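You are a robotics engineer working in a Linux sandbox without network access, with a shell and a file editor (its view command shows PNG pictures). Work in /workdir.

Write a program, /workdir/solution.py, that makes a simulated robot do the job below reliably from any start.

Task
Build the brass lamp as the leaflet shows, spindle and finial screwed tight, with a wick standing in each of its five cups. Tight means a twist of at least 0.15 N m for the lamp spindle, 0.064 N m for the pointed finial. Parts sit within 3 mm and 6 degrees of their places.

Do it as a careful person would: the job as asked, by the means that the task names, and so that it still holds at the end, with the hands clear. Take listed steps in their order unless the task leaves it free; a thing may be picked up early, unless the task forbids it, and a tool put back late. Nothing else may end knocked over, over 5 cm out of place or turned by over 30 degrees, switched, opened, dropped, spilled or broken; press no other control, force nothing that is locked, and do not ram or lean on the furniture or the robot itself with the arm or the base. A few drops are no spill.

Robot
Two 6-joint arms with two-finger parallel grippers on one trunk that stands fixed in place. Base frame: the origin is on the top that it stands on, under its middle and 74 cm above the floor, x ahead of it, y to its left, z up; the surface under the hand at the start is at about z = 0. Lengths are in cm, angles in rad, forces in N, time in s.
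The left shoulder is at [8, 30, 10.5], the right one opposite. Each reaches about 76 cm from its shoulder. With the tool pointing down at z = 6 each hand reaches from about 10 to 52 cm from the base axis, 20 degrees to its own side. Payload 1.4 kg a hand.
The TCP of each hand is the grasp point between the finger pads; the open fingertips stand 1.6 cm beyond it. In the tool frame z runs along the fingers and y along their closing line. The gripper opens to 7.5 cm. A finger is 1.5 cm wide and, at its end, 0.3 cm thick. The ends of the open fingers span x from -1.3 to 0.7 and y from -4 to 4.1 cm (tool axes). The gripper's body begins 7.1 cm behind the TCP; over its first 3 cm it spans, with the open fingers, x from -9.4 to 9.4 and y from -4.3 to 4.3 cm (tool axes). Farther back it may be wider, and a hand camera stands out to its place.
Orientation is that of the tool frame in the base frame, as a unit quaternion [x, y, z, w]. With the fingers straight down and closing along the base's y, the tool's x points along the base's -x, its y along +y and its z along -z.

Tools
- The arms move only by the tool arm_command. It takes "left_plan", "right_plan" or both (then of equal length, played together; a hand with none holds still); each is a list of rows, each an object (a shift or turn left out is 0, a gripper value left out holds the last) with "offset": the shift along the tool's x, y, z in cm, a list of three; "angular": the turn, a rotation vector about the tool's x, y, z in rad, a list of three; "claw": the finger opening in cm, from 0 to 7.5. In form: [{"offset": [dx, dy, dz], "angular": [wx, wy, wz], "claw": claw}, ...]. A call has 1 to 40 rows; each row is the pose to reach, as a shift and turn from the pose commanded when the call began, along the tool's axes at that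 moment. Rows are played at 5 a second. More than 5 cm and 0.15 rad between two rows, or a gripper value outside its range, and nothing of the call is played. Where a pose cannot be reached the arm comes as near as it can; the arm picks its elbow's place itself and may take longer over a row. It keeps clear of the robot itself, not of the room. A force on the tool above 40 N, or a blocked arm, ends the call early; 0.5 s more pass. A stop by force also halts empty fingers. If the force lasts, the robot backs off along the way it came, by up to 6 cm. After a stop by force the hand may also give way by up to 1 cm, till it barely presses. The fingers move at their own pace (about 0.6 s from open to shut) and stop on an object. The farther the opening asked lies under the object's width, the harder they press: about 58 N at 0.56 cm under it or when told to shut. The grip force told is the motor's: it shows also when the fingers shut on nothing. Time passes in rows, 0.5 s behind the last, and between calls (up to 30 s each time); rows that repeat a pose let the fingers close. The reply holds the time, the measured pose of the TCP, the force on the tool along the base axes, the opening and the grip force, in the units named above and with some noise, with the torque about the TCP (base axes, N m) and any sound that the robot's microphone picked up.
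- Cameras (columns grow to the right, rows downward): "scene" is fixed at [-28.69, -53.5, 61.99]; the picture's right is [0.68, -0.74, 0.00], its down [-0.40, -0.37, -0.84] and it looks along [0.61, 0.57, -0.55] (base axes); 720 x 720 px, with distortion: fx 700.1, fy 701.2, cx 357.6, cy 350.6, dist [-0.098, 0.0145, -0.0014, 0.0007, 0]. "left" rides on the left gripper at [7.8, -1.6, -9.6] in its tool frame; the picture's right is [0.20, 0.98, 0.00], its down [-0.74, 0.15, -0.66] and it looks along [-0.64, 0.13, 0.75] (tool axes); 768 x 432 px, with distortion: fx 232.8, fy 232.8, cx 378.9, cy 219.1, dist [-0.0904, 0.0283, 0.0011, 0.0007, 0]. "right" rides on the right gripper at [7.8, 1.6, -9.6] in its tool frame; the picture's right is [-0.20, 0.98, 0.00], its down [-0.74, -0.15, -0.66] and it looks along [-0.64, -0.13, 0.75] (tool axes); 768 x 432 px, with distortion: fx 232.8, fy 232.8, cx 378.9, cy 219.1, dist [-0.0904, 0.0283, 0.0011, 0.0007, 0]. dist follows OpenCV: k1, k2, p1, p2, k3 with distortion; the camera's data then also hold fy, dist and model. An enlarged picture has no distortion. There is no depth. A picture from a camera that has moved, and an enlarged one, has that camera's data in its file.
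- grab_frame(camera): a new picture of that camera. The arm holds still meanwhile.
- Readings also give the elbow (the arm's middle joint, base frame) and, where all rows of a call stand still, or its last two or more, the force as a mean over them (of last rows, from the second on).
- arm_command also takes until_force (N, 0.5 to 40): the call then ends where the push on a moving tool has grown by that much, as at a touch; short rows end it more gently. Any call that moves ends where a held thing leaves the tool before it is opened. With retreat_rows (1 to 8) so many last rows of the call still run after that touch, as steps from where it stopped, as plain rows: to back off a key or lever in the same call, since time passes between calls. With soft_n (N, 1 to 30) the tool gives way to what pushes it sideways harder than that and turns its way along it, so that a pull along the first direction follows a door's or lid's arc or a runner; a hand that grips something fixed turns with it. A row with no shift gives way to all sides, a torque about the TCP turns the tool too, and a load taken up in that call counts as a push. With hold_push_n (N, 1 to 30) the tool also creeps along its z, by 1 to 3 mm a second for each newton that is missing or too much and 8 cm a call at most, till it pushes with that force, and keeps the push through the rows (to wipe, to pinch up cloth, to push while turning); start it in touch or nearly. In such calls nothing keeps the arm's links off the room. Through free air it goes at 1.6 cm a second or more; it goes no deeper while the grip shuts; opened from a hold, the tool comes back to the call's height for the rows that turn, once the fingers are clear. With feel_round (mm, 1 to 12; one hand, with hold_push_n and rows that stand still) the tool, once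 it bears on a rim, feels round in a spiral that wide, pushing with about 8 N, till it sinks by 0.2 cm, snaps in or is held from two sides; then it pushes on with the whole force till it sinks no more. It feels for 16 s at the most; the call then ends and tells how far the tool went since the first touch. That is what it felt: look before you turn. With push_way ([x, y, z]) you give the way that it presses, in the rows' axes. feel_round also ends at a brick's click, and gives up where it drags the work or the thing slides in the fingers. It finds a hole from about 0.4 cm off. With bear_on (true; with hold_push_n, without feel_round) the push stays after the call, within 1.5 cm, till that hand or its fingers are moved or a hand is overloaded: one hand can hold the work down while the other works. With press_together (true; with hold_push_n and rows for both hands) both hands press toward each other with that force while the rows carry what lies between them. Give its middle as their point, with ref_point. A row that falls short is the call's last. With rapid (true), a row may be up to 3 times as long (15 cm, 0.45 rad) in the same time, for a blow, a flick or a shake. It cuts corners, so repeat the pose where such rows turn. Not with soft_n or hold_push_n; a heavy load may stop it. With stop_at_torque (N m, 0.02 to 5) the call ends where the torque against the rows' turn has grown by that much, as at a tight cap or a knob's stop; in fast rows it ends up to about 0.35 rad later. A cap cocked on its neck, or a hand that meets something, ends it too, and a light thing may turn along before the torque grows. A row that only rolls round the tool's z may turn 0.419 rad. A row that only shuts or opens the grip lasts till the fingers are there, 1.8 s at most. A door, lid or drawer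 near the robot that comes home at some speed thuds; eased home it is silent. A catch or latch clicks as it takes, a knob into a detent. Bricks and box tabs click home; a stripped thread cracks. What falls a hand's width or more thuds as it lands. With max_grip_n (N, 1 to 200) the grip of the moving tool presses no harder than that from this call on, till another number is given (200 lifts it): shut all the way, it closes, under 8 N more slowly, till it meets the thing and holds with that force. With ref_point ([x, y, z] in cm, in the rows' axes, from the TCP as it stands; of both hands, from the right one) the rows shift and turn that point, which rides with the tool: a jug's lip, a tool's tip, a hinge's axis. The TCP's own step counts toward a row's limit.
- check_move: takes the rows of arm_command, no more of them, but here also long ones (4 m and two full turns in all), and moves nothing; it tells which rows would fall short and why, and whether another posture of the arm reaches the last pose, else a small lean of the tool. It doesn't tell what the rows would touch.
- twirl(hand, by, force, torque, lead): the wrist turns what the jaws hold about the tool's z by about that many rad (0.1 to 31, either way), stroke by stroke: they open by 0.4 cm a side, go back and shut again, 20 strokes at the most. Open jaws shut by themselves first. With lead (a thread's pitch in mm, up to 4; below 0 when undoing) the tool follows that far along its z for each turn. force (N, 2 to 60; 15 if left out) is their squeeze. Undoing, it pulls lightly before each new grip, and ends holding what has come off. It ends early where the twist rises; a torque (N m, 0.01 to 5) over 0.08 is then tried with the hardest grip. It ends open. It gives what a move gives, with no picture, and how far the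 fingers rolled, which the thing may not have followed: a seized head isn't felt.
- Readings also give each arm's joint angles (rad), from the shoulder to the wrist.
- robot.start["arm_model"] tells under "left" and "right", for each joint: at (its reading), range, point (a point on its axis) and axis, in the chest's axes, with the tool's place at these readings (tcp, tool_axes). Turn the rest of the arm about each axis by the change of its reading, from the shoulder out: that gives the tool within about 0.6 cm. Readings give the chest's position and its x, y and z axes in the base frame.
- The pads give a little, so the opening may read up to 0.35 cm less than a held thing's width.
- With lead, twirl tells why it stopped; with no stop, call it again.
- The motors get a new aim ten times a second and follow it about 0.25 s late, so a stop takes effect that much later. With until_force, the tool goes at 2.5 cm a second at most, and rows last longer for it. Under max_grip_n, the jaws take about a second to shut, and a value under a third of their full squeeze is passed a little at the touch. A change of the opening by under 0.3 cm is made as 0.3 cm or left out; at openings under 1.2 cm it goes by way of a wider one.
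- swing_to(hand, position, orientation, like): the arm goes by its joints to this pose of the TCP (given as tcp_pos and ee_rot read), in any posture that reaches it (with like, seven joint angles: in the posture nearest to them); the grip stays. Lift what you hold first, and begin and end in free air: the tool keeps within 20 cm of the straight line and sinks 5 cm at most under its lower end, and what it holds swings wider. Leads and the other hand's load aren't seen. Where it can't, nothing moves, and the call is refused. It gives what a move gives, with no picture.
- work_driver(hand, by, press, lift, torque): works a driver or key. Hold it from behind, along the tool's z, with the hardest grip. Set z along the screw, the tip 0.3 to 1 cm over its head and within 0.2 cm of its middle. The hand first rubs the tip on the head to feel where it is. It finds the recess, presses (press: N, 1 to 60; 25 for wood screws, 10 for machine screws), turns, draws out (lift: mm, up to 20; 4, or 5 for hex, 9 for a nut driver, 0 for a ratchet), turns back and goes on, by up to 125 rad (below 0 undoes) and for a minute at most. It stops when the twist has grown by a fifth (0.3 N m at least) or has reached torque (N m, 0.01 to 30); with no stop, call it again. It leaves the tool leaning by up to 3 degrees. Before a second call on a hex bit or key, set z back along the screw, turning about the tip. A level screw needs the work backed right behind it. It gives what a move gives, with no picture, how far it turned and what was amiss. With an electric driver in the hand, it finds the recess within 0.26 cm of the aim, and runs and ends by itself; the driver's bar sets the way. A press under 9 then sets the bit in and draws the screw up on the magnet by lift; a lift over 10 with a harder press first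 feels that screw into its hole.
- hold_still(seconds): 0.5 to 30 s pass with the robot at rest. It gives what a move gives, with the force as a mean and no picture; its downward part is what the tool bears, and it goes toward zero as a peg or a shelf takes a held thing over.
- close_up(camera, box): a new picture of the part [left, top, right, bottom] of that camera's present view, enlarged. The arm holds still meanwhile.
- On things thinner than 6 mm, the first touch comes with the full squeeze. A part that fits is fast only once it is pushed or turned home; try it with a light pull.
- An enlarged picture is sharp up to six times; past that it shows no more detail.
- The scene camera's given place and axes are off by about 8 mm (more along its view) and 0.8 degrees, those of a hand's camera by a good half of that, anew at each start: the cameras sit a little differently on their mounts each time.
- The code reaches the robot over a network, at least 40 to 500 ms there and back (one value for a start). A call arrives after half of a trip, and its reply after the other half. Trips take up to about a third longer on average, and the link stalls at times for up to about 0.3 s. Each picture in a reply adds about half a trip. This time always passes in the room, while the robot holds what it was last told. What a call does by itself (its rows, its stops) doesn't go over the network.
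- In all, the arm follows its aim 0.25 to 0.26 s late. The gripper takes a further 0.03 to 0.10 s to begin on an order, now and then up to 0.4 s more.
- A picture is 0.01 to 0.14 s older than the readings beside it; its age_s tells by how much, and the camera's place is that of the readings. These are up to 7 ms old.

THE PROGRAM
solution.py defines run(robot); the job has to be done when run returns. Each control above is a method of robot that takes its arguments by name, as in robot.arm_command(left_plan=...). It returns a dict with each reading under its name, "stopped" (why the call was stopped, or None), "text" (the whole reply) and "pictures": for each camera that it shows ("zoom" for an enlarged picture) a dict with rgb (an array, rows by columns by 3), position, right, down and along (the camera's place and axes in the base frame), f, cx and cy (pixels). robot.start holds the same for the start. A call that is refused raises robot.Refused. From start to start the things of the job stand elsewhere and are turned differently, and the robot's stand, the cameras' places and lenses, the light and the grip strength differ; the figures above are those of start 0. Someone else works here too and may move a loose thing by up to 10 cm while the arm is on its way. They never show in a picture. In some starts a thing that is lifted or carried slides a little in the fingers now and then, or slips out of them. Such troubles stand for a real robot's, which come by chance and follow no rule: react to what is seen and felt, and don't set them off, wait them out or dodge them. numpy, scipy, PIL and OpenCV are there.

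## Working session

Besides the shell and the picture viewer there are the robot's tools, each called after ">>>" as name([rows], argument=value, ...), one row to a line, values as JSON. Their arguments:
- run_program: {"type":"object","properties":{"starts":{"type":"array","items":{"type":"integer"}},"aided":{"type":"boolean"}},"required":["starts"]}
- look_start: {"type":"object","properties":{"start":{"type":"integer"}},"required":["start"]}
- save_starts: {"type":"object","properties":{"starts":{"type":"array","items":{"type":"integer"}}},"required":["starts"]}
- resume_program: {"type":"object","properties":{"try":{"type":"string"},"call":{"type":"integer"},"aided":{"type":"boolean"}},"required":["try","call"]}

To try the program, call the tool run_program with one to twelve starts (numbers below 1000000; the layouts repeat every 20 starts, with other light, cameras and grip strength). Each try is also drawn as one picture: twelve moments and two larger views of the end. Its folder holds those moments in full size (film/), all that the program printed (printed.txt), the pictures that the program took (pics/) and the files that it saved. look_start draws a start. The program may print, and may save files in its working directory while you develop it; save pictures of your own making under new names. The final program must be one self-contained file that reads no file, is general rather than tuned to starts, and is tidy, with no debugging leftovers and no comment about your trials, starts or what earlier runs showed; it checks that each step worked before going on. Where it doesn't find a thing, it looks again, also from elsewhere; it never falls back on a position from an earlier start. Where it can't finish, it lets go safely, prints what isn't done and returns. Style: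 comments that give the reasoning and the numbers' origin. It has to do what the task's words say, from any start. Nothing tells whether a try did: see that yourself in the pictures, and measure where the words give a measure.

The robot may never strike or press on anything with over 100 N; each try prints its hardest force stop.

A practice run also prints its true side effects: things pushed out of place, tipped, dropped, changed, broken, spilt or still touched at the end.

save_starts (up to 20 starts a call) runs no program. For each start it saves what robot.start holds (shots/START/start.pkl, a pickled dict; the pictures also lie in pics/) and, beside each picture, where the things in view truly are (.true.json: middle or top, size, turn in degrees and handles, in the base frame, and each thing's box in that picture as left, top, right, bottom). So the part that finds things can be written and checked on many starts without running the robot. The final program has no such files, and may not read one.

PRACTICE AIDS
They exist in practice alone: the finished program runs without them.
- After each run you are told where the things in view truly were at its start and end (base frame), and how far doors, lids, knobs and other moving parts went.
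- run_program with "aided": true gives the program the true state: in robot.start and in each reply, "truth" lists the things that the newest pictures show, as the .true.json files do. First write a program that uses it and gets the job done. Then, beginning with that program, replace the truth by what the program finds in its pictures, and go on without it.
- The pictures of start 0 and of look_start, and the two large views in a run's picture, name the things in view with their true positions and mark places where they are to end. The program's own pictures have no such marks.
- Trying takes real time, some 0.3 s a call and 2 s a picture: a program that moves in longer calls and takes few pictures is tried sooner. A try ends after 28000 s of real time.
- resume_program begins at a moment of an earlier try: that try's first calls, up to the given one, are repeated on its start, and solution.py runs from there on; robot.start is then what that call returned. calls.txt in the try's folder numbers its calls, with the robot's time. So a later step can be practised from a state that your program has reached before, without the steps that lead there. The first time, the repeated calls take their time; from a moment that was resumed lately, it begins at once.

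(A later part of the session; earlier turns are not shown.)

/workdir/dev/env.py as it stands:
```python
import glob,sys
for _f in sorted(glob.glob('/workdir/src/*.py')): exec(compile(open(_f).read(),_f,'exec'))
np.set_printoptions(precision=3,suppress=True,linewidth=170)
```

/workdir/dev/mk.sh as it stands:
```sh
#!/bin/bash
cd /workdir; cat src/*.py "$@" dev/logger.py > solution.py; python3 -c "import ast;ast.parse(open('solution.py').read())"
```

```bash
cd /workdir; cat src/60_work.py
```

```text
# --------------------------------------------------------------------------- taking and putting down
def pinch_pose(point, lowest, heading, tilt):
    """The tool's pose that has a point between the pads, raised if need be to keep the fingertips over lowest."""
    axes = tool_axes(heading, tilt)
    T = frame(point - axes @ PAD, axes)
    return shifted(T, max(lowest - apply(T, FINGERTIP)[:, 2].min(), 0.0) * UP)


def grip_pose(kind, place, heading, tilt):
    """The tool's pose for a part that stands at a place."""
    return pinch_pose(place, place[2] + kind.tip, heading, tilt)


def taking(thing, heading, tilt):
    """The tool's pose for a part that stands or has fallen over."""
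    if thing.upright:
        return grip_pose(thing.shape, thing.place, heading, tilt)
    return pinch_pose(apply(thing.pose, thing.shape.waist * UP), thing.points[:, 2].min() + 0.2, heading, tilt)


def width_of(thing):
    return thing.shape.width if thing.upright else 2 * thing.shape.radius


def carrying(hold, place, heading, slant=0.0):
    """The tool's pose that has a part, posed at hold in the tool's frame, at a place: upright, or leaning by slant."""
    axis = hold[:3, 2]
    axes = tool_axes(heading, np.arctan2(-axis[0], -axis[2]))
    axes = rot(np.cross(axes @ axis, UP)) @ axes @ rot([0, -slant, 0])
    return frame(place - axes @ hold[:3, 3], axes)


def lean_at(tilt, hold):
    """The lean of a held part when the hand has this tilt."""
    return lean(frame(R=tool_axes(0.0, tilt)) @ hold)


def prospect(thing, G):
    """How far from upright a part that is taken at G can be left, and a little more if that takes an
    extreme tilt, which the arm has in few places only."""
    return min(thing.shape.outcome(lean_at(tilt, inverse(G) @ thing.pose)) + 5 * abs(tilt - 0.2) for tilt in TILTS)


def slid(held, x):
    """A held thing's pose, shifted by x[:3], turned by x[3:6] about the pads and by x[6] about its own axis."""
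    return shifted(turned(held.pose, x[3:6], PAD), x[:3]) @ frame(R=rot(x[6] * UP))


HOVER = 5.0  # over the tallest loose part, the spindle
# The fingertips have to go near the floor, so a way down is tested from a little higher on.
WAY_DOWN = (0.6, HOVER, 2.0, 3.5)
BERTH = 0.7  # cm more for the lamp on a way down: at its height are the hand's body and camera, which stray farther
BUMP = 18.0  # N that end a way down; the joints' friction alone can show as 15
CLEAR = 0.45  # share of an outline with an edge by it that counts as seen; chance gives up to 0.35
TILTS = np.radians(np.arange(-30, 47, 4))  # at the table the hand's body sets one limit, its camera the other


class Gone(Trouble):
    """A thing is not where it was."""

    def __init__(self, thing, how="is not where it should be"):
        super().__init__("the %s %s" % (thing.shape.name, how))
        self.thing = thing


class Hands(Survey):
    def own_space(self, arm, gap, without=None, loaded=False):
        """The room without the other arm, which gives way when the time comes."""
        space = self.space(arm, gap, without, loaded)
        space.other = space.other[:1]
        return space

    def stance(self, arm, kind, hold, place, enough=0.5, slants=(0.0,)):
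        """The heading nearest the arm's own direction, and the first of the slants, at which it can bring
        a held part down over a place; None if there is none. If it can, the hand's camera looks past the lamp's top."""
        space = self.own_space(arm, kind.width + 1.0)
        top = [t for t in self.lamp() if t.shape in (SPINDLE, FINIAL) and kind is WICK]

        def hidden(turn):
            eye = (carrying(hold, place, arm.bearing(place) + turn) @ arm.mount())[:3, 3]
            return any(t.shape.hides(eye - t.place, (place + kind.centre - t.place)[None], 0.6)[0] for t in top)
        turns = sorted(np.arange(-1.5, 1.51, 0.15), key=lambda turn: (hidden(turn), abs(turn - self.whim)))
        for slant, heading in itertools.product(slants, arm.bearing(place) + np.array(turns)):
            if space.least([carrying(hold, place + z * UP, heading, slant) for z in (0.6, 2.0, 4.0)]) > enough:
                return heading, slant
        return None

    def tilts_for(self, arm, kind, goal):
        """The tilts of the hand at which it can bring a part that it took upright to goal. The part may
        swing a little in the fingers, so the tilts next to them have to do as well."""
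        tilts = np.radians(np.arange(14, 51, 4))
        good = [self.stance(arm, kind, inverse(grip_pose(kind, np.zeros(3), 0.0, tilt)), goal) is not None for tilt in tilts]
        return [tilts[k] for k in range(1, len(tilts) - 1) if all(good[k - 1:k + 2])]

    def grasps(self, arm, thing, tilts, opening, worth, askew=0.0, higher=0.0):
        """Poses to take a thing from, the best first by their room and by worth(pose)."""
        space, axis, found = self.own_space(arm, opening, thing).widened(BERTH), thing.pose[:3, 2], []
        if abs(axis[2]) > 0.95:
            headings = arm.bearing(thing.place) + np.radians(np.arange(-132, 133, 12))
        else:  # the fingers have to close across its axis
            headings = np.arctan2(axis[1], axis[0]) + askew + np.array([0, np.pi])
        for heading, tilt in itertools.product(headings, tilts):
            G = shifted(taking(thing, heading, tilt), higher * UP)
            room = space.least([shifted(G, z * UP) for z in WAY_DOWN], 0.55)
            if room > 0.55:
                turn = abs(wrap(heading - arm.bearing(thing.place) - self.whim))
                found.append((3 * min(room, 0.85) - 0.3 * turn + worth(G), G))
        return [G for _, G in sorted(found, key=lambda pair: -pair[0])]

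    def look_at(self, arm, thing, points, margin):
        view = self.look(arm, points[::4], margin).trusting()
        view.blinds += [(t.shape, inverse(view.pose) @ t.pose) for t in self.loose + self.lamp() if t is not thing]
        return view

    def check_round(self, arm):
        """Makes sure that the loose things near the hand still stand where they did."""
        view = self.look(arm)
        self.refresh([view])
        for thing in self.loose:
            if norm(thing.place - view.pose[:3, 3]) < 25:
                fit = Fit([(view, thing.shape)], lambda x: [inverse(view.pose) @ shifted(thing.pose, x)],
                          np.zeros(3), [0.3, 0.3, 0.15], (6, 4, 3), count=60)
                self.note("near", thing.shape.name, fit.points[0], fit.support[0])
                if fit.points[0] >= 25 and fit.support[0] < 0.2:
                    raise Gone(thing)

    def check_place(self, arm, thing):
        """Measures a loose thing afresh from where the hand is."""
        view = self.look_at(arm, thing, thing.points, 0.8)
        before = inverse(view.pose) @ thing.pose
        start = (view.pose @ best_shift(view, thing.shape, before, 0.5 / norm(before[:3, 3]))[0])[:3, 3] - thing.place

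        def pose(x):
            return shifted(turned(thing.pose, x[3] * UP, apply(thing.pose, thing.shape.centre)), x[:3])
        fit = Fit([(view, thing.shape)], lambda x: [inverse(view.pose) @ pose(x)],
                  np.zeros(4), [0.3, 0.3, 0.1, 0.1], NARROW[1:], x=np.r_[start, 0])
        self.note("place", thing.shape.name, fit.x, fit.support, fit.points)
        if fit.share < CLEAR:
            raise Gone(thing)
        thing.pose = pose(fit.x)

    def check_hold(self, arm):
        """Measures how the part lies between the fingers, which leave it free to slide along the pads
        and to swing about the closing line, and little else. Tells by how much that has changed."""
        held = arm.held
        if self.lost(arm):
            raise Trouble("the %s is not between the fingers" % held.shape.name)
        view = self.look_at(arm, held, apply(arm.pose, held.points), 0.9)
        slips = (0, 0, 0), (0.4, 0.4, 0), (0, 0, 0.25), (0, 0, -0.25), (-0.4, 0.4, 0), (0.4, -0.4, 0), (0.8, 0.8, 0)
        starts = [(NARROW, 0, 0, 0)] + [(WIDE, *slip) for slip in slips]
        fit = best_fit(Fit([(view, held.shape)], lambda x: [inverse(arm.mount()) @ slid(held, x)], np.zeros(7),
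                           [0.3, 0.1, 0.3, 0.025, held.shape.swing, 0.025, 0.1], reaches, x=[across, 0, along, 0, swing, 0, 0])
                       for reaches, across, along, swing in starts)
        self.note("hold", held.shape.name, fit.x, fit.support, fit.points, arm.gap)
        self.drawn([(view, held.shape)], [inverse(arm.mount()) @ slid(held, fit.x)])
        if fit.share < CLEAR:
            if len(outline(held.shape, inverse(arm.mount()) @ held.pose, view)[0]) < 35:
                return 0.0  # the lamp hides it from this camera
            raise Trouble("the %s does not lie in the fingers as it should" % held.shape.name)
        held.pose = slid(held, fit.x)
        return norm(fit.x[:3]) + 2 * abs(fit.x[4])

    @staticmethod
    def lost(arm):
        return arm.gap < 0.5 * arm.held.shape.width

    def hover(self, arm, poses):
        """Goes over the first of the poses that there is a way to."""
        for T in itertools.islice(poses, 6):
            try:
                self.travel(arm, shifted(T, HOVER * UP))
            except Stopped:
                raise
            except Trouble:
                continue
            if self.in_reach(arm, self.postures(arm, spaced([arm.goal, T], 10.0))):
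                self.check_lamp()
                return T
        raise Trouble("the %s arm finds no way down" % arm.side)

    def pick(self, arm, thing, grasps, opening):
        kind = thing.shape
        self.jaws(arm, opening, 200)
        G = self.hover(arm, grasps)
        heading, tilt = heading_of(G), tilt_of(G)
        higher = (G - taking(thing, heading, tilt))[2, 3]
        self.note("grasp", kind.name, np.degrees([heading, tilt]))
        self.check_round(arm)
        for height, guard in ((1.2, {"until_force": BUMP}), (0.15, {})):
            self.check_place(arm, thing)
            G = shifted(taking(thing, heading, tilt), higher * UP)
            self.correct(arm, shifted(G, height * UP), **guard)
        self.trim(arm, PAD, apply(G, PAD), 0.1)
        # The closing fingers centre the part and set its axis square to their closing line.
        hold = inverse(arm.pose) @ thing.pose
        hold = turned(hold, np.cross(hold[:3, 2], hold[:3, 2] * [1, 0, 1]), PAD)
        hold[1, 3] = 0.0
        self.jaws(arm, 0.0, kind.squeeze)
        self.loose.remove(thing)
        arm.held = Thing(kind, hold)
        self.move(arm, shifted(G, HOVER * UP), speed=6.0)
        self.check_hold(arm)

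    def let_go(self, arm, wider=1.6):
        self.jaws(arm, min(max(arm.gap, arm.held.shape.width) + wider, 7.5))
        arm.held, arm.bias = None, np.zeros(6)

    def retreat(self, arm):
        """Takes a hand some way off whatever it is near: back, up, or both, as there is the most room."""
        space, start, back = self.space(arm), arm.goal, -flat(heading_of(arm.goal))

        def room(way):
            return sum(min(space.least([shifted(start, shift)]), 2.0) for shift in (way[0], (way[0] + way[1]) / 2, way[1]))
        self.withdraw(arm, *max([(1.2 * UP, 1.5 * UP + 4.5 * back), (2.0 * UP, 4.5 * UP), (2.0 * UP, 4.0 * UP + 3.0 * back),
                                 (2.0 * back, 4.5 * back + UP)], key=room))

    def open_spots(self, arm, kind, near):
        """Level places with room round them for a part, the best first."""
        def room(xy):
            return min([norm(xy - t.middle[:2]) - t.shape.bound for t in self.loose] + [norm(xy - self.foot[:2, 3]) - 9.0]
                       + [abs(off_tray(tray, xy) + 0.4) + 1.0 for tray in self.trays]  # a rim is low
                       + [(self.leaflet[:2, 3] - xy) @ self.leaflet[:2, 0] - 5.0, xy[0] - 10.0, 48.0 - abs(xy[1])]) - kind.bound
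        grid = [arm.base[:2] + r * flat(a)[:2] for r in np.arange(20, 42, 1.2) for a in np.arange(-1.3, 1.31, 0.04)]
        spots = []
        for xy in sorted((xy for xy in grid if room(xy) > 0.5), key=lambda xy: 0.06 * norm(xy - near[:2]) - min(room(xy), 3.5)):
            if all(norm(xy - better) > 3.0 for better in spots):
                spots.append(xy)
        return [self.floor_at(xy) for xy in spots]

    def regrips(self, arm, thing, askew=0.0, higher=0.0):
        """Poses to take a loose part from so as to stand it up, the best first, and the opening for them."""
        opening = (width_of(thing) + 1.5 * abs(np.sin(askew))) / np.cos(askew) + 1.0  # a finger is 1.5 cm wide
        if opening > 7.5:
            return [], opening
        return self.grasps(arm, thing, TILTS, opening, lambda G: -0.3 * prospect(thing, G), askew, higher), opening

    def on_its_way_up(self, arm, kind, pose):
        """Whether a part that is let go in this pose will stand, or will lie so that the next grip gets it farther."""
        rest = kind.rests[round(lean(pose))]
        axes = rot(np.arctan2(pose[1, 2], pose[0, 2]) * UP) @ rot([0, np.radians(rest), 0])
        lying = Thing(kind, kind.resting(self.floor_at(apply(pose, kind.centre)[:2]), axes))
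        return rest == 0 or any(prospect(lying, G) < rest - 5 for G in self.regrips(arm, lying)[0][:1])

    def set_down(self, arm, near):
        """Sets the held part on an open spot, such that it is left as near to upright as can be."""
        held, space = arm.held, self.own_space(arm, arm.gap + 1.0).widened(BERTH)
        spots = self.open_spots(arm, held.shape, near)[:30]
        outcomes = {tilt: held.shape.outcome(lean_at(tilt, held.pose)) for tilt in TILTS}

        def poses():
            for choosy, tilt in sorted(itertools.product((True, False), TILTS), key=lambda way: outcomes[way[1]] - 8 * way[0]):
                for turn, spot in itertools.product((0.0, 0.5, -0.5), spots):
                    axes = tool_axes(arm.bearing(spot) + turn, tilt) @ held.pose[:3, :3]
                    T = held.shape.resting(spot + 0.15 * UP, axes) @ inverse(held.pose)
                    T = shifted(T, max(spot[2] + 0.2 - apply(T, FINGERTIP)[:, 2].min(), 0.0) * UP)
                    if space.least([shifted(T, z * UP) for z in WAY_DOWN], 0.55) > 0.55 \
                            and (not choosy or self.on_its_way_up(arm, held.shape, T @ held.pose)):
                        yield T
                        break
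        T = self.hover(arm, poses())
        self.note("DOWN", held.shape.name, T[:3, 3], np.degrees(tilt_of(T)), lean(T @ held.pose))
        if self.lost(arm):
            raise Trouble("the %s is not between the fingers" % held.shape.name)
        self.correct(arm, shifted(T, 0.8 * UP), until_force=BUMP)
        self.correct(arm, T)
        self.let_go(arm, 1.2)
        self.withdraw(arm, HOVER * UP)
        self.search(T[:3, 3])

    def rearrange(self, thing, near, neighbours=2):
        """Moves a part that has fallen over or is hemmed in to an open spot, turning it toward upright
        on the way: by up to 76 degrees, so it may take several grips. If the fingers cannot get at it,
        a neighbour is moved instead."""
        # A lying part turns square to the closing fingers by itself, and by a tray's rim it can still be
        # pinched with the fingertips at the height of its axis.
        ways = itertools.product((0.0, 0.3, -0.3, 0.6, -0.6), (0.0, 0.3, 0.6))
        for (askew, higher), arm in itertools.product([(0.0, 0.0)] if thing.upright else ways, self.arms_for(thing.place)):
            grasps, opening = self.regrips(arm, thing, askew, higher)
            if grasps:
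                self.note("REARRANGE", thing.shape.name, thing.middle, lean(thing.pose), askew, higher)
                self.pick(arm, thing, grasps, opening)
                return self.set_down(arm, near)
        others = [t for t in self.loose if t is not thing and norm(t.middle - thing.middle) < 12]
        if not neighbours or not others:
            raise Gone(thing, "cannot be taken")  # a fresh look may show it otherwise
        other = min(others, key=lambda t: norm(t.middle - thing.middle) - t.shape.bound)
        return self.rearrange(other, 3 * other.place - 2 * thing.place, neighbours - 1)
```

```bash
cd /workdir; cat src/70_job.py
```

```text
# --------------------------------------------------------------------------- the job
class Thread:
    """A screwed part: the top of the stud that it goes on, how far over its seat it stands when the
    thread begins, the pitch, the twist asked for, and the grip for tightening."""

    def __init__(self, top, run, pitch, twist, grip):
        self.top, self.run, self.pitch, self.twist, self.grip = top, run, pitch, twist, grip


# The pads slip at about 0.0095 N m for each newton of grip, which guards the threads. The whole lamp
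# turns on the table from about 0.35 N m on.
THREADS = {SPINDLE: Thread(ROD_TOP, 0.75, 0.125, 0.15, 38.0), FINIAL: Thread(21.3, 0.6, 0.1, 0.064, 20.0)}
RUNNING_GRIP, SNUG = 13.0, 0.07  # N, and the N m that tell that a part has met its seat


# Where the hand aims on its first and later goes, in cm ahead and to the left. A part that meets the rod
# is pushed ahead by the yielding wrist, so the aim is a little short.
AIMS = [(-0.05, 0.0), (-0.1, 0.0), (-0.15, 0.15), (-0.15, -0.15), (-0.3, 0.0)]


def rod_hidden(arm, thing, G):
    """How much of the rod the oil dish, taken at G, will hide from the hand's camera: it should look between two cups."""
    if thing.shape is not OIL_DISH:
        return 0.0
    points = np.array([0.7 * flat(a) - z * UP for a in np.arange(6) * np.pi / 3 for z in (1.5, 2.0, 2.5, 3.0)])
    return OIL_DISH.hides((inverse(thing.pose) @ G @ arm.mount())[:3, 3], points).mean()


class Job(Eyes):
    def __init__(self, robot):
        super().__init__(robot)
        self.to_do, self.part = list(ALL_PARTS), None

    def entry(self, part):
        """The point, in the foot's frame, where a part's underside first meets the lamp."""
        if part.shape is WICK:
            return part.place + (CUP_RIM - CUP_FLOOR) * UP
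        return (THREADS[part.shape].top if part.shape in THREADS else ROD_TOP) * UP

    def marks(self, part):
        """The things of the lamp that a part is aimed by."""
        if part.shape is WICK:
            return [t for t in self.lamp() if t.shape is OIL_DISH]
        rod_only, last = self.lamp()[1:2], self.lamp()[-1:]
        # The oil dish hides the rod's top, so the part under it has to tell the height.
        return last if part.shape is FINIAL else rod_only + last if part.shape is OIL_DISH else rod_only

    def poses_at_lamp(self, part, hold, heading, slant):
        """The poses that a hand needs room for to put a part on the lamp."""
        entry = apply(self.foot, self.entry(part))
        swings = [carrying(hold, entry, heading + turn) for turn in (0.9, -0.9) if part.shape in THREADS]
        return swings + [carrying(hold, place, heading, slant) for place in (apply(self.foot, part.place), entry + 3.0 * UP)]

    def fetch(self, part):
        """Picks up a loose thing for a place on the lamp, such that it can be brought there. Gives the arm."""
        kind, goal = part.shape, apply(self.foot, self.entry(part))
        # The farther the hand leans, the lower it can go before its body meets the rod's top.
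        best_tilt = (0.8 if part.place[2] < 6 or kind in THREADS else 0.6) - 0.2 * abs(self.whim)
        tilts = {arm: self.tilts_for(arm, kind, goal) for arm in (self.left, self.right)}
        for _ in range(6):
            things = sorted((t for t in self.loose if t.shape is kind), key=lambda t: norm(t.place[:2] - goal[:2]))
            if not things:
                raise Trouble("the %s is not found" % kind.name)
            for wider, choice, thing in itertools.product((1.6, 1.0), (0, 1), (t for t in things if t.upright)):
                arm = self.arms_for(thing.place)[choice]
                if choice and norm(thing.place - self.other(arm).base) < 15:  # right under the other arm
                    continue
                grasps = self.grasps(arm, thing, tilts[arm], kind.width + wider,
                                     lambda G: -1.5 * abs(tilt_of(G) - best_tilt) - 2.0 * rod_hidden(arm, thing, G))
                if grasps:
                    hold = inverse(grasps[0]) @ thing.pose
                    stance = self.stance(arm, kind, hold, goal, 0.0) or (arm.bearing(goal), 0.0)
                    poses = [grasps[0], shifted(grasps[0], HOVER * UP)] + self.poses_at_lamp(part, hold, *stance)
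                    self.attempt(self.watch, arm, poses)
                    self.pick(arm, thing, grasps, kind.width + wider)
                    return arm
            # If the nearer arm cannot bring it to the lamp, it goes to the table before the lamp, which both arms reach.
            place = things[0].place
            self.rearrange(things[0], place if tilts[self.arms_for(place)[0]] else self.foot[:3, 3] - [13, 0, 0])
        raise Trouble("there is no way to take the %s" % kind.name)

    def bring(self, arm, part):
        """Carries the held thing to 3 cm over where it enters. Gives the hand's stance there."""
        entry = apply(self.foot, self.entry(part))
        # A wick that is let go leaning by a few degrees rights itself.
        slants = (0.0, 0.06, 0.12) if part.shape is WICK else (0.0, 0.03)
        stance = self.stance(arm, part.shape, arm.held.pose, entry, 0.3, slants)
        if stance is None:
            raise Trouble("the %s cannot be brought to its place as it is held" % part.shape.name)
        self.travel(arm, carrying(arm.held.pose, entry + 3.0 * UP, *stance))
        self.watch(arm, self.poses_at_lamp(part, arm.held.pose, *stance))
        self.check_hold(arm)
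        return stance

    def line_up(self, arm, part, stance, aside):
        """Brings the held thing to 4 mm over where it enters, or aside of that. Gives the point in the arm's own measure."""
        entry = self.entry(part) + self.foot[:3, :3].T @ rot(stance[0] * UP) @ [*aside, 0]
        self.correct(arm, carrying(arm.held.pose, apply(self.foot, entry) + 1.2 * UP, *stance))
        top = self.aim(arm, entry, self.marks(part), afresh=True)
        self.correct(arm, carrying(arm.held.pose, top + 0.6 * UP, *stance))
        for _ in range(2):
            self.trim(arm, arm.held.place, top + 0.4 * UP)
            top = self.aim(arm, entry, self.marks(part))
            self.note("off", apply(arm.pose, arm.held.place) - top, lean(arm.pose @ arm.held.pose))
            if norm((apply(arm.pose, arm.held.place) - top)[:2]) < 0.17:
                break
        return top

    def lower(self, arm, place, make_up=0.0):
        self.steer(arm, arm.held.place, line(apply(arm.goal, arm.held.place), place), make_up)

    def sink(self, arm, place):
        """Friction may stop the joints short, so a part that is still in line is lowered once more."""
        miss = apply(arm.pose, arm.held.place) - place
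        if miss[2] > 0.15 and norm(miss[:2]) < 0.22:
            self.note("sink", miss)
            self.lower(arm, place, 0.8)

    def enter(self, arm, part, top):
        """Gets the held part's hole half a centimetre down over the rod or stud. Tells whether it is there.

        The hole is found from 1.5 mm off only, so the hand feels round in a spiral, 2.5 mm too low for
        a part that has not found it; the arm's springiness makes that a push of about 4 N."""
        rows = np.arange(26)
        radius = np.interp(rows, [1, 16, 21, 25], [0, 0.22, 0.22, 0])
        depth = np.interp(rows, [0, 3, 18, 25], [0.0, 0.2, 0.3, 0.5])
        spiral = top + np.c_[radius * np.cos(rows * np.pi / 4), radius * np.sin(rows * np.pi / 4), -depth]
        self.steer(arm, arm.held.place, line(apply(arm.goal, arm.held.place), top + 0.15 * UP) + list(spiral), 0.35)
        self.sink(arm, spiral[-1])
        top[:2] = self.aim(arm, self.entry(part), self.marks(part))[:2]  # the top itself is hidden now
        off = apply(arm.pose, arm.held.place) - top
        self.note("spiral", off, lean(arm.pose @ arm.held.pose), arm.force)
        top[:2] += 0.7 * off[:2]  # a part that is on the rod tells its place better than the pictures do
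        return norm(off[:2]) < 0.3 and off[2] < -0.2 and lean(arm.pose @ arm.held.pose) < 6

    def stack(self, arm, part, stance, top):
        """Slides a part down the rod, as far as the hand has room; it slides the rest by itself."""
        if not self.enter(arm, part, top):
            return False
        self.lower(arm, top - 1.1 * UP)
        if self.check_hold(arm) > 0.35:  # something pushes it back into the fingers
            return False

        def at(z):
            return carrying(arm.held.pose, np.r_[top[:2], z], *stance)
        space, low = self.space(arm, part.shape.width + 1.6, loaded=False), part.place[2] + top[2] - ROD_TOP + 0.15
        while space.least([at(low)]) < 0.5 and low < top[2] - 1.2:
            low += 0.2
        self.attempt(lambda: self.move(arm, at(low), speed=4.0, until_force=12.0))
        self.note("low", low - part.place[2], apply(arm.pose, arm.held.place) - apply(arm.goal, arm.held.place), arm.force)
        pose = arm.pose @ arm.held.pose
        if part.shape is OIL_DISH:  # the lamp's frame turns with the only part that is not round
            self.foot = frame(self.foot[:3, 3], rot(np.arctan2(pose[1, 0], pose[0, 0]) * UP))
        return pose[2, 3] < top[2] - 0.8

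    def start_thread(self, arm, part, top):
        """Sets a part on its stud, and makes the first turn under a light push so that the thread catches."""
        thread = THREADS[part.shape]
        if not self.enter(arm, part, top):
            return False
        self.lower(arm, top - (thread.top - part.place[2] - thread.run + 0.4) * UP)
        seat = self.aim(arm, part.place, self.lamp()[-1:])
        off = apply(arm.pose, arm.held.place) - seat
        self.note("entered", off)
        if off[2] > thread.run + 0.15 or norm(off[:2]) > 0.22:
            return False
        space = self.space(arm, loaded=False)
        turns = [turned(arm.goal, -angle * UP, top) for angle in np.arange(0.1, 0.85, 0.1)]
        turns = list(itertools.takewhile(lambda T: space.least([T]) > 0.25, turns))
        if turns:
            self.attempt(self.move, arm, *turns)
        return True

    def stand_wick(self, arm, part, top):
        """The fingertips do not fit into a cup beside the wick, so they stop just over its rim."""
        room = apply(arm.pose, FINGERTIP)[:, 2].min() - apply(arm.pose, arm.held.place)[2]
        depth = min(room, CUP_RIM - CUP_FLOOR) - 0.08
        self.lower(arm, top - depth * UP, 0.35)
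        self.sink(arm, top - depth * UP)
        off = apply(arm.pose, arm.held.place) - self.aim(arm, self.entry(part), self.marks(part))
        self.note("wick", off, depth)
        return norm(off[:2]) < 0.23 and off[2] < 0.25 - depth

    def fit_in(self, arm, part, stance, top):
        """Lowers a part that is lined up into its place. Tells whether it went in."""
        if part.shape is WICK:
            return self.stand_wick(arm, part, top)
        if part.shape in THREADS:
            return self.start_thread(arm, part, top)
        return self.stack(arm, part, stance, top)

    def lift_off(self, arm, top):
        """Takes the held part straight up, to 1.5 cm over a point."""
        self.withdraw(arm, max(top[2] + 1.5 - apply(arm.goal, arm.held.place)[2], 0.1) * UP)

    def holder(self, part):
        """The arm that holds a thing for this place, if one does."""
        return next((arm for arm in (self.left, self.right)
                     if arm.held and arm.held.shape is part.shape and not self.lost(arm)), None)

    def at_entry(self, arm, part):
        place, entry = apply(arm.pose, arm.held.place), apply(self.foot, self.entry(part))
        return arm.held.shape is part.shape and norm((place - entry)[:2]) < 1.5 and place[2] < entry[2] + 1.5

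    def put_on(self, part):
        arm = self.worker = self.holder(part) or self.fetch(part)
        stance = self.bring(arm, part)
        for go, aside in enumerate([(-0.03, 0.0)] * 5 if part.shape is WICK else AIMS):
            if go == 2:  # other postures have other errors, and show the rod before another background
                self.whim, self.other(arm).watching = self.chance.choice([-0.3, 0.3]) - self.whim, False
                stance = self.bring(arm, part)
            top = self.line_up(arm, part, stance, aside)
            if self.fit_in(arm, part, stance, top):
                break
            self.note("BLOCKED", part.shape.name)
            self.lift_off(arm, top)
            self.check_hold(arm)
        else:
            raise Trouble("the %s does not go into its place" % part.shape.name)
        self.let_go(arm, 1.0 if part.shape is WICK else 1.4)
        self.built.append(part)
        self.retreat(arm)

    def locate(self, part, heights=(0.0,), turned_by=(0.0,)):
        """Looks for a part of the lamp, from other places too if need be; see inspect."""
        arms = [self.worker] + [arm for arm in [self.other(self.worker)] if arm.watching and part.place[2] > 13]
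        aside = 0.4 if part.shape is WICK else 0.3  # the task allows 3 mm and 6 degrees; a wick has play in its cup
        for look in range(3):
            if look:
                arms = [(self.worker, self.other(self.worker))[look - 1]]
                self.view_lamp(arms[0], part)
            for above in heights:
                found = self.inspect(arms, part, above, turned_by)
                self.note("seated", part.shape.name, found)
                if found and found[1][2] < max(heights) + 0.3 and norm(found[1][:2]) < aside and found[2] < 6:
                    return found
        raise Gone(part)

    def sweep(self, arm, kind, place, tilt):
        """The headings between which the hand can swing round a part on the lamp, the higher first."""
        space, middle, ends = self.own_space(arm, kind.width + 1.2), arm.bearing(place), []

        def free(heading):
            return space.least([grip_pose(kind, place + z * UP, heading, tilt) for z in (0.25, 0.9)]) > 0.3
        for way in (1, -1):
            turn = 0.0
            while turn < 1.1 and free(middle + way * (turn + 0.1)):
                turn += 0.05
            ends.append(middle + way * turn)
        return ends

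    def stroke(self, arm, kind, place, tilt, headings, grip, twist, advance):
        """Grips at the first heading and swings round the part's axis toward the second, so that the part
        turns clockwise, and lets go. Tells whether the turn was ended by a twist of the given size."""
        def arc(first, last, drop):
            # A short swing is made as slowly as 20 rows make it, so that it stops close to the twist asked.
            return [grip_pose(kind, place - w * drop * UP, first + w * (last - first), tilt) for w in np.linspace(0, 1, 21)[1:]]
        back = arc(headings[0] + wrap(heading_of(arm.goal) - headings[0]), headings[0], 0.0)
        arm.bias = np.zeros(6)
        self.move(arm, *back)
        self.trim(arm, PAD, apply(back[-1], PAD), 0.18)
        self.jaws(arm, 0.0, grip)
        try:
            if abs(arm.gap - kind.width) > 0.5:
                raise Trouble("the %s is not between the fingers" % kind.name)
            self.play(arm, self.postures(arm, arc(*headings, advance)), stop_at_torque=twist)
        except Stopped as stop:
            if "torque" not in str(stop):
                raise
            return True
        finally:
            self.note("stroke", grip, np.degrees(wrap(headings[0] - heading_of(arm.pose))), arm.pose[:3, 3] - back[-1][:3, 3], arm.force, arm.torque[2], arm.gap)
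            self.jaws(arm, kind.width + 1.1)
        return False

    def straddle(self, arm, part, gap):
        """Puts the open fingers on both sides of a part that stands gap over its seat. Gives the seat
        in the arm's own measure, the tilt at which the hand swings widest, and the ends of that swing."""
        kind, seat = part.shape, apply(self.foot, part.place)
        sweeps = {tilt: self.sweep(arm, kind, seat, tilt) for tilt in np.radians([38, 42, 46, 50, 54])}
        tilt = max(sweeps, key=lambda tilt: sweeps[tilt][0] - sweeps[tilt][1] - abs(tilt - 0.8))
        high, low = sweeps[tilt]
        middle = (high + low) / 2
        self.note("sweep", np.degrees([tilt, high, low]))
        self.watch(arm, [grip_pose(kind, seat, heading, tilt) for heading in (high, low, middle)])
        self.jaws(arm, kind.width + 1.6, 200)
        self.travel(arm, grip_pose(kind, seat + (gap + 1.0) * UP - 3.5 * flat(middle), middle, tilt))
        for back in (1.0, 0.0):
            found = self.inspect([arm, self.other(arm)], part, gap)
            if found is None:
                raise Trouble("the %s is not seen on its thread" % kind.name)
            self.correct(arm, grip_pose(kind, found[0] - back * flat(middle), middle, tilt))
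        return found[0] - gap * UP, tilt, high, low

    def screw(self, part):
        """Screws a part that stands on its stud down, and tightens it. The wrist cannot point straight down
        at this height, so the leaning hand swings round the part, stroke by stroke."""
        arm, kind, thread = self.worker, part.shape, THREADS[part.shape]
        gap = max(self.locate(part, (thread.run, thread.run / 2, 0.0))[1][2], 0.0)
        seat, tilt, high, low = self.straddle(arm, part, gap)
        advance = thread.pitch * (high - low) / (2 * np.pi)
        for _ in range(12):
            was_down, snug = gap < 0.1, False
            for _ in range(6):
                push = 0.2 if gap > thread.run - 0.05 else 0.0  # till the thread has caught
                snug = self.stroke(arm, kind, seat + gap * UP, tilt, (high, low), RUNNING_GRIP, SNUG, advance + push)
                if snug:
                    break
                gap = max(gap - advance, 0.0)
            found = self.inspect([self.other(arm)], part, gap)
            self.note("gap", gap, found)
            gap = gap if found is None else max(found[1][2], 0.0)
            if gap < 0.15 and (snug or was_down):
                break
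        else:
            raise Trouble("the %s does not run down its thread" % kind.name)
        # Three strokes running have to meet half as much again as the twist asked for.
        short, met = (high + low) / 2 + np.array([0.25, -0.25]), 0
        for _ in range(12):
            met = met + 1 if self.stroke(arm, kind, seat, tilt, short, thread.grip, 1.5 * thread.twist, 0.02) else 0
            if met == 3:
                self.note("tight", kind.name)
                return self.retreat(arm)
        raise Trouble("the %s does not get tight" % kind.name)

    def free_hands(self, part):
        """After a trouble: empties the hands safely and takes them clear. Gives where a part was lost, if one was."""
        lost_at = None
        for arm in sorted((self.left, self.right), key=lambda arm: arm.held is None):
            if arm.held:
                if self.lost(arm):
                    if self.at_entry(arm, part):
                        self.built.append(part)  # it may well be in its place; the next look tells
                    lost_at = apply(arm.pose, arm.held.place)
                    self.let_go(arm)
                    self.retreat(arm)
                    continue
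                if self.at_entry(arm, part):
                    self.lift_off(arm, apply(self.foot, self.entry(part)))
                self.retreat(arm)
                self.set_down(arm, arm.base + 28 * flat(0.0))
            elif self.space(arm).least([arm.goal]) < 1.5:
                self.jaws(arm, min(arm.gap + 1.0, 7.5))
                self.retreat(arm)
        return lost_at

    def recover(self, trouble, part):
        """Gets back to a known room and, unless only the lamp was moved, to empty hands."""
        hint, holder = None, self.holder(part)
        if self.astray:
            if holder and self.at_entry(holder, part):
                self.lift_off(holder, apply(self.foot, self.entry(part)))
            self.find_lamp()
            if holder and isinstance(trouble, LampGone):
                return
        if isinstance(trouble, Gone):
            hint = apply(self.foot, part.place) if trouble.thing is part else trouble.thing.place
        lost_at = self.free_hands(part)
        if isinstance(trouble, Gone):
            (self.built if trouble.thing is part else self.loose).remove(trouble.thing)
        self.search(hint if lost_at is None else lost_at)

    def mount(self, part):
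        """Gets a part into its place on the lamp and makes sure of it, through whatever troubles come."""
        self.part, self.whim, trouble = part, 0.0, None
        for _ in range(10):
            try:
                if trouble:
                    self.recover(trouble, part)
                if part not in self.built:
                    self.put_on(part)
                if part.shape in THREADS:
                    self.screw(part)
                # Tightening may have turned the dish; it looks the same every 72 degrees.
                return self.locate(part, turned_by=np.radians([0, -24, 24]) if part.shape in THREADS else (0.0,))
            except Trouble as new:
                self.note("Trouble", new)
                print("Trouble with the %s: %s." % (part.shape.name, new))
                trouble, self.whim = new, self.chance.uniform(-0.6, 0.6)
        raise trouble

    def build(self):
        self.survey()
        self.note("SURVEYED", len(self.loose))
        for kind in STACK + [SPINDLE, FINIAL]:
            self.mount(Thing(kind, frame(self.seat() * UP)))
            self.to_do.remove(kind)
        floor = next(t for t in self.built if t.shape is OIL_DISH).place[2] + CUP_FLOOR
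        # The farthest cup comes first, so that no hand has to reach over a wick.
        cups = sorted(CUPS, key=lambda cup: -norm(apply(self.foot, [*cup, 0]) - self.right.base))
        wicks = [Thing(WICK, frame([*cup, floor])) for cup in cups]
        for wick in wicks:
            self.mount(wick)
            self.to_do.remove(WICK)
        for wick in wicks[:-1]:  # a later one may have upset an earlier one
            self.to_do.append(WICK)
            self.mount(wick)
            self.to_do.remove(WICK)
        self.note("DONE")

    def leave(self):
        """Empties the hands, if need be, and takes them clear of the lamp."""
        for _ in range(3 if self.leaflet is not None else 0):
            try:
                if self.part is not None:
                    self.free_hands(self.part)
                if self.astray:
                    self.stand_back()
                for arm in (self.right, self.left):
                    self.park(arm)
                return
            except Trouble as trouble:
                print("Not clear yet, because %s." % trouble)


def run(robot):
    job = Job(robot)
    try:
        job.build()
        print("The lamp is built.")
    except Exception as trouble:  # whatever the cause, the hands have to be emptied and taken clear
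        print("Stopped, because %s. Not in place: %s." % (trouble, ", ".join(kind.name for kind in job.to_do)))
    finally:
        job.leave()
```

```bash
cd /workdir; cat src/00_head.py src/15_parts.py; cat dev/t33.py dev/e30.py
```

```text
"""Builds the brass lamp: seven parts slid over the rod in the leaflet's order, the spindle and the finial
screwed tight, and a wick stood in each cup.

The readings are some millimetres and degrees off, and the holes have about a millimetre of play. So
everything is measured by fitting the known outlines of things to the pictures of the hands' cameras:
first the room together with the arms' own errors, then each part before and after it is gripped, and
then the held part against the lamp, from two sides. Every step is checked. After a trouble the hands
are emptied, whatever is missing is looked for, and the step is done again.

Lengths are in cm, angles in rad. A pose is a 4 x 4 matrix, in the base frame unless said otherwise.
"""
import copy
import functools
import itertools

import cv2
import numpy as np
from scipy.optimize import linear_sum_assignment
from scipy.spatial import ConvexHull
from scipy.spatial.distance import cdist
from scipy.spatial.transform import Rotation

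# --------------------------------------------------------------------------- the parts
# Profiles are (radius, height) in cm, measured from enlarged pictures of the parts.
BRASS = (0, 1, -1)  # brass takes the blue out of whatever it mirrors, even of the red tray
COTTON = (-0.7, 0.3, 0.7)  # less red than tray, wood or brass, even in the hand's shadow
RED = (0.6, -1.2, 0.6)
DARK = (-0.5, -0.5, -0.5)


def centre_height(solids):
    """The height of the centre of mass of convex solids, each cut into tetrahedra round its middle."""
    volumes, heights = [], []
    for solid in solids:
        corners = solid[ConvexHull(solid).simplices] - solid.mean(0)
        volumes += list(np.abs(np.linalg.det(corners)))
        heights += list(corners[:, :, 2].sum(1) / 4 + solid[:, 2].mean())
    return np.average(heights, weights=volumes)


class Kind(Shape):
    """A part of the lamp. It is gripped where it is width across, with the fingertips tip over its
    underside and squeeze N, and may then swing by about so many rad; the next part comes to rest rise
    over its underside."""

    def __init__(self, name, solids, width, tip, rise=None, squeeze=50.0, swing=0.1, tint=BRASS):
        super().__init__(solids, tint)
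        self.name, self.width, self.tip, self.squeeze, self.swing = name, width, tip, squeeze, swing
        self.rise = self.height if rise is None else rise
        radii, z = np.hypot(self.points[:, 0], self.points[:, 1]), self.points[:, 2]
        widest = z[radii > self.radius - 0.07]
        # Where along its axis it is gripped when it has fallen over.
        self.waist = float(np.clip(0.25 * widest.min() + 0.75 * widest.max(), 0.4, self.height - 0.4))
        self.centre = UP * centre_height(self.solids)
        self.same_both_ways = np.allclose(np.sort(z), np.sort(self.height - z))

    def resting(self, place, axes):
        """The pose, turned by axes, with its centre over a place and its lowest point at that height."""
        return frame(np.r_[(place - axes @ self.centre)[:2], place[2] - (self.points @ axes[2]).min()], axes)

    def rests(self):
        """For each whole degree of lean at which it is let go, the lean at which it comes to rest: it
        tips till its centre gets no lower."""
        heights = [apply(self.resting(np.zeros(3), rot([0, a, 0])), self.centre)[2] for a in np.radians(range(181))]
        ends = np.array([min(range(max(a - 1, 0), min(a + 2, 181)), key=heights.__getitem__) for a in range(181)])
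        for _ in range(8):  # each round doubles the steps taken
            ends = ends[ends]
        return np.minimum(ends, 180 - ends) if self.same_both_ways else ends

    def outcome(self, degrees):
        """How far from upright it is left if it is let go at this lean, give or take 5 degrees. Tipping
        counts a little too, because from far off it may tumble on."""
        ends = self.rests[np.clip(round(degrees) + np.array([0, -5, 5]), 0, 180)]
        return ends.max() + 0.2 * abs((min(degrees, 180 - degrees) if self.same_both_ways else degrees) - ends[0])


CUPS = 5.24 * np.c_[np.cos(np.arange(5) * 0.4 * np.pi), np.sin(np.arange(5) * 0.4 * np.pi)]
CUP_FLOOR, CUP_RIM = 0.65, 1.4
DRIP_DISH = Kind("drip dish", lathe([(1.05, 0), (3.5, 0.3), (4.97, 0.6), (4.98, 0.85)])
                 + lathe([(1.05, 0), (1.05, 1.6)]), 2.1, 0.7)
BELL = Kind("bell piece", lathe([(2.2, 0), (2.2, 0.4), (1.81, 1.26), (1.05, 1.87), (1.1, 1.87), (1.1, 2.2)]), 2.2, 1.68)
VASE = Kind("vase piece", lathe([(1.05, 0), (1.6, 0.62), (1.63, 1.36), (0.72, 2.71), (1.09, 2.88), (1.09, 3.2)]), 3.25, 0.45)
# A ball's outline tells next to nothing of its lean, and held at its middle it has no cause to swing.
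BALL = Kind("fluted ball", lathe([(0.9, 0), (1.42, 0.4), (1.57, 0.8), (1.57, 1.2), (1.42, 1.6), (0.9, 2.0)]),
            3.15, 0.35, swing=0.01)
RING = Kind("wide ring", lathe([(1.0, 0), (2.49, 0.23), (2.49, 0.97), (1.0, 1.2)]), 5.0, 0.25)
LOTUS = Kind("lotus piece", lathe([(1.2, 0), (1.2, 0.3), (0.9, 0.58), (1.9, 1.48), (2.05, 2.2)]), 4.1, 1.25)
OIL_DISH = Kind("five-cup oil dish", lathe([(2.3, 0), (4.22, 0.79), (4.23, 1.0)]) + lathe([(1.05, 0), (1.05, 1.4)])
                + [s for cup in CUPS for s in lathe([(0.9, 0.4), (1.2, 0.82), (1.31, CUP_RIM)], 24, cup)], 2.1, 0.62)
SPINDLE = Kind("lamp spindle", lathe([(1.09, 0), (1.24, 0.29), (1.24, 1.74), (0.89, 3.4)])
               + lathe([(0.27, 3.0), (0.27, 4.2), (0.2, 4.3)]), 2.5, 0.35, rise=3.4)
FINIAL = Kind("pointed finial", lathe([(0.9, 0), (1.24, 0.6), (1.24, 1.6), (0.1, 4.0)]), 2.5, 0.4)
# A wick is soft, and soft things dent from 7 N on.
WICK = Kind("ghee wick", lathe([(0.8, 0), (0.8, 1.15), (0.73, 1.3), (0.26, 1.76), (0.11, 3.0)], 24),
            1.6, 0.6, squeeze=4.0, tint=COTTON)
STACK = [DRIP_DISH, BELL, VASE, BALL, RING, LOTUS, OIL_DISH]  # the leaflet's steps 2 to 8
ALL_PARTS = STACK + [SPINDLE, FINIAL] + [WICK] * 5

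FOOT = Shape(lathe([(5.6, 0), (5.6, 0.42), (5.1, 0.55), (5.0, 0.93), (3.86, 1.9), (1.9, 2.75), (1.1, 3.2)]), BRASS)
ROD_TOP = 18.4


@functools.cache
def rod(low):
    """The part of the rod that is bare. It mirrors the room, so it has no colour of its own."""
    return Shape(lathe([(0.4, min(low, ROD_TOP - 0.2)), (0.4, ROD_TOP - 0.1), (0.3, ROD_TOP)], 24), None)


TRAY_HALF, TRAY_FLOOR, TRAY_RIM = np.array([11.0, 13.5]), 0.4, 1.2


def tray_shape(corner=1.6):
    a = (np.arange(4)[:, None] + np.linspace(0, 1, 7)).ravel() * np.pi / 2
    middles = np.repeat([(1, 1), (-1, 1), (-1, -1), (1, -1)], 7, 0) * (TRAY_HALF - corner)
    return Shape([np.vstack([np.c_[middles + (corner - inset) * np.c_[np.cos(a), np.sin(a)], np.full(len(a), z)]
                             for inset, z in ((0.35, 0), (0, 0.9), (0.08, 1.1), (0.25, TRAY_RIM))])], RED)


TRAY = tray_shape()

# A finger's sections in tool axes: z, x of its two edges, y of its two faces beyond half the opening.
FINGER = np.array([(1.6, -0.35, 0.2, 0.03, 0.19), (1.49, -0.41, 0.7, 0.0, 0.28), (-1.18, -2.85, 0.7, 0.07, 0.77),
                   (-3.0, -4.6, 0.7, 0.21, 1.52), (-5.0, -7.65, 0.7, 0.29, 2.38), (-7.1, -9.4, 0.7, 0.3, 3.4)])
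FINGERTIP = np.array([(0.7, 0.0, 1.5), (0.2, 0.0, 1.6), (-0.4, 0.0, 1.55)])  # its corners
PAD = np.array([0.05, 0.0, 0.95])  # the point that is laid on a part's axis


def fingers(gap, grow=0.0):
    """The convex solids of both fingers."""
    sections = [np.array([[x0, inner, z], [x1, inner, z], [x1, outer, z], [x0, min(outer, inner + 0.5), z]])
                for z, x0, x1, inner, outer in FINGER]
    solids = [np.vstack(pair) + [0, gap / 2, 0] for pair in zip(sections, sections[1:])]
    solids = [s + grow * np.sign(s - s.mean(0)) for s in solids]
    return solids + [s * [1, -1, 1] for s in solids]


def gripper(gap, grow=0.0):
    """The fingers, and a box round the body behind them."""
    body = [[x, y, z] for x in (-9.4, 0.7) for y in (-gap / 2 - 3.6, gap / 2 + 3.6) for z in (-6.4, -10.0)]
    return Shape(fingers(gap, grow) + [body], DARK)


class Thing:
    """Something in the room; pose is that of the middle of its underside."""

    def __init__(self, shape, pose):
        self.shape, self.pose = shape, pose

    @property
    def place(self):
        return self.pose[:3, 3]

    @property
    def points(self):
        return apply(self.pose, self.shape.points)

    @property
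    def middle(self):
        return apply(self.pose, self.shape.middle)

    @property
    def upright(self):
        return lean(self.pose) < 12
# fallen parts on the fake robot
src=open('/workdir/dev/t11.py').read(); exec(src[:src.index('for n in map')])
class K(J):
    def lay(s,kind,xy,yaw,rest): return Thing(kind,kind.resting(s.floor_at(np.asarray(xy)),rot(yaw*UP)@rot([0,np.radians(rest),0])))
    def search(s,*a):
        t=getattr(s,'last',None)
        if t and t.shape in s.missing():
            r=t.shape.rests[int(np.clip(round(lean(t.pose)+rng.normal(0,2)),0,180))]
            s.loose.append(s.lay(t.shape,apply(t.pose,t.shape.centre)[:2]+rng.normal(0,.5,2),np.arctan2(t.pose[1,2],t.pose[0,2])+rng.normal(0,.15),r)); s.out.append('%s %.0f>%d@%s'%(t.shape.name[-4:],lean(t.pose),r,t.place[:2].round().astype(int)))
    def note(s,*w): pass
ok=0;N=0
for seed in (range(int(sys.argv[1]),int(sys.argv[2])) if sys.argv[1]!='why' else map(int,sys.argv[2:])):
    rng=np.random.default_rng(seed); n=seed%20
    r=Fake(n,globals()); t0=time.time(); j=K(r); j.n=n; j.out=[]; j.survey()
    kind=[BELL,VASE,BALL,LOTUS,SPINDLE,FINIAL,WICK,FINIAL,SPINDLE,WICK][rng.integers(10)]
    order=STACK+[SPINDLE,FINIAL,WICK]
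    if not any(t.shape is kind for t in j.loose): continue
    for k in order[:order.index(kind)]:
        j.built.append(Thing(k,frame(j.seat()*UP))); j.loose=[t for t in j.loose if t.shape is not k]
    old=[t for t in j.loose if t.shape is kind]; old=old[rng.integers(len(old))]; j.loose=[t for t in j.loose if t.shape is not kind]
    rest=rng.choice([a for a in np.unique(kind.rests) if a and not(a==180 and kind in(SPINDLE,FINIAL,WICK))])
    while True:
        xy=old.place[:2]+rng.normal(0,4,2); t=j.lay(kind,xy,rng.uniform(0,6.3),rest)
        if all(norm(xy-u.place[:2])>u.shape.radius+kind.bound*.8 for u in j.loose+j.lamp()[:1]) and all(np.abs(off_tray(tr,t.points[t.points[:,2]<1.25,:2])+.35).min()>.3 for tr in j.trays): break
    j.loose.append(t); part=Thing(kind,frame(j.seat()*UP)) if kind is not WICK else Thing(WICK,frame([*CUPS[0],16.25]))
    res='FAIL'
    if sys.argv[1]=='why':
        arm=j.arms_for(t.place)[0]; ax=t.pose[:3,2]; b=arm.bearing(t.place); h0=np.arctan2(ax[1],ax[0])
        print(seed,kind.name,rest,xy.round(),'dist %.0f axis %.0f lamp %.0f'%(norm(xy-arm.base[:2]),np.degrees(wrap(h0-b)),norm(xy-j.foot[:2,3])),'rim %.1f'%min(abs(off_tray(tr,xy)+.4) for tr in j.trays),'near %.1f'%min([norm(xy-u.place[:2]) for u in j.loose if u is not t]+[99]))
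        sp=j.own_space(arm,width_of(t)+1,t).widened(BERTH)
        for h in(h0,h0+np.pi):
            row=[]
            for tilt in TILTS[::2]:
                Ts=[shifted(taking(t,h,tilt),z*UP) for z in WAY_DOWN]; q=[arm.joints_for(T) for T in Ts]
                bad=[None if x is None else int(np.argmin(np.minimum(x-arm.range[:,0],arm.range[:,1]-x))) for x in q if arm.spare(x)<SPARE]
                row.append('  j%s'%('x' if bad[0] is None else bad[0]) if bad else '%4.1f'%min(sp.clearance(T,x) for T,x in zip(Ts,q)))
            print('   %4.0f'%np.degrees(wrap(h-b)),' '.join(row))
        continue
    for go in range(4):
        try: j.fetch(part); res='ok'; break
        except Trouble as e:
            j.out.append('!%s'%e); j.whim=rng.uniform(-.6,.6)
            try: j.free_hands(part)
            except Trouble as e: j.out.append('!!%s'%e)
    ok+=res=='ok'; N+=1
    print(res,seed,kind.name,rest,xy.round(),'%.0fs'%(time.time()-t0),' '.join(j.out)[:330],flush=True)
print(ok,N)
PLANS={0:[(FINIAL,(76,115)),(SPINDLE,(76,110)),(WICK,(76,112))],1:[(VASE,(76,180)),(BELL,(76,180))],2:[(LOTUS,(76,140)),(BALL,(88,)),(VASE,(76,))]}
def run(robot):
    j=Job(robot); j.survey(); j.part=Thing(DRIP_DISH,frame())
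    plan=PLANS[PICK(j)]
    def true(kind,near):
        for l in LOG[::-1]:
            t=[(u['centre'],u['tilt']) for u in l[2].get('truth') or [] if u['name']==kind.name and norm(np.array(u['centre'][:2])-near[:2])<4]
            if t: return t[0]
    for kind,leans in plan:
        def get():
            c=[t for t in j.loose if t.shape is kind]
            return max(c,key=lambda t:round(lean(t.pose)/20)*100-t.place[1]) if c else None
        def step(tag):
            for _ in range(3):
                t=get()
                if t is None: j.search(); continue
                try:
                    j.rearrange(t,t.place); break
                except Trouble as e:
                    print('trouble',e)
                    try: j.recover(e,j.part)
                    except Trouble as e: print('again',e)
            t=get(); print(tag,kind.name,t and ('%.0f'%lean(t.pose),t.middle.round(1),true(kind,t.middle)),len(LOG))
        for want in leans:
            kind.outcome=lambda d:abs(d-want); step('topple %d'%want); del kind.outcome
        for _ in range(4):
            if get() is None or get().upright: break
            step('right')
    j.leave()
PICK=lambda j:0 if abs(j.foot[1,3]-7.5)<1 else 1 if abs(j.foot[1,3]+4.3)<1 else 2
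```

```bash
cd /workdir; export OMP_NUM_THREADS=1; dev/mk.sh; (timeout 500 python3 dev/t33.py 46 47 2>&1 | tail -3) & (timeout 500 python3 dev/t11.py 3 2>&1 | tail -5); wait; head -30 dev/t11.py | cut -c1-220
```

```text
FAIL 46 pointed finial 115 [ 31. -22.] 17s nial 91>90@[ 29 -21] nial 90>90@[ 29 -21] nial 90>90@[ 29 -21] nial 90>90@[ 29 -21] nial 90>90@[ 29 -21] nial 90>90@[ 29 -21] !there is no way to take the pointed finial nial 90>90@[ 29 -21] nial 90>90@[ 29 -21] nial 90>90@[ 29 -21] nial 90>90@[ 29 -21] nial 90>90@[ 29 -21] nial 90>90@[ 29 -21] !there is no way to take the point
0 1
3 32s sim 654 checks 52 W drip -27/46 (4.2) bell -77/46 (1.6) vase -19/34 (2.1) flut -30/34 (0.2) W wide -55/34 (0.2) lotu -11/34 (0.2) W five 0/42 (0.2) W lamp -23/46 sweep t46 126 W poin 16/42 sweep t50 120 W W ghee -68/34 >l-38 W ghee -19/38 >r37 ghee -33/34 >r42 ghee -48/34 >r55 ghee -51/34 >r46
exec(open('/workdir/dev/env.py').read())
import time,json,traceback
exec(open('/workdir/dev/fake.py').read())
Arm.force=Arm.torque=np.zeros(3)
KINDS={k.name:k for k in ALL_PARTS}
def layout(n):
    import pickle
    T={}
    L=[t for f in glob.glob(f'/workdir/shots/{n}/pics/*.true.json') for t in (lambda j:j if isinstance(j,list) else j.get('things',j))(json.load(open(f)))]
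    for f in glob.glob(f'/workdir/runs/01[34]_start{n}/log.pkl'): L+=[t for l in pickle.load(open(f,'rb')) for t in l[2].get('truth') or []]
    for t in L: T.setdefault((t['name'],tuple(np.round(np.array(t['centre'][:2])/1.5))),t)
    return list(T.values())
class J(Job):
    def survey(s):
        for t in layout(s.n):
            P=frame([*t['centre'][:2],0],rot(np.radians(t['yaw'])*UP))
            if t['name']=='red tray':
                y=(t['yaw']+45)%90-45; s.trays.append(Thing(TRAY,frame(P[:3,3],rot(np.radians(y)*UP))))
            elif t['name']=='lamp foot': s.foot=P
            elif t['name'] in KINDS and not any(u.shape is KINDS[t['name']] and norm(u.place[:2]-P[:2,3])<2 for u in s.loose): s.loose.append(Thing(KINDS[t['name']],shifted(P,.4*UP)))
        s.leaflet=frame([max(t.place[0] for t in s.trays+[Thing(None,s.foot)])+13.5,3,0])
        for a in(s.left,s.right): s.play(a,[a.joints_for(T) for T in spaced([a.goal,frame(a.base+[18,3*a.sign,21],tool_axes(0,.55))],10)])
    def let_go(s,arm,w=1.6):
        s.last=Thing(arm.held.shape,arm.pose@arm.held.pose); super().let_go(arm,w)
    def search(s,*a):
        t=getattr(s,'last',None)
        if t and t.place[2]<2 and t.shape in s.missing(): s.loose.append(Thing(t.shape,frame(s.floor_at(t.place[:2])))); s.out.append('put %s'%t.place[:2].round())
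    def check_round(s,*a): pass
    def check_lamp(s): s.checks=getattr(s,"checks",0)+1
    def check_place(s,*a): pass
```

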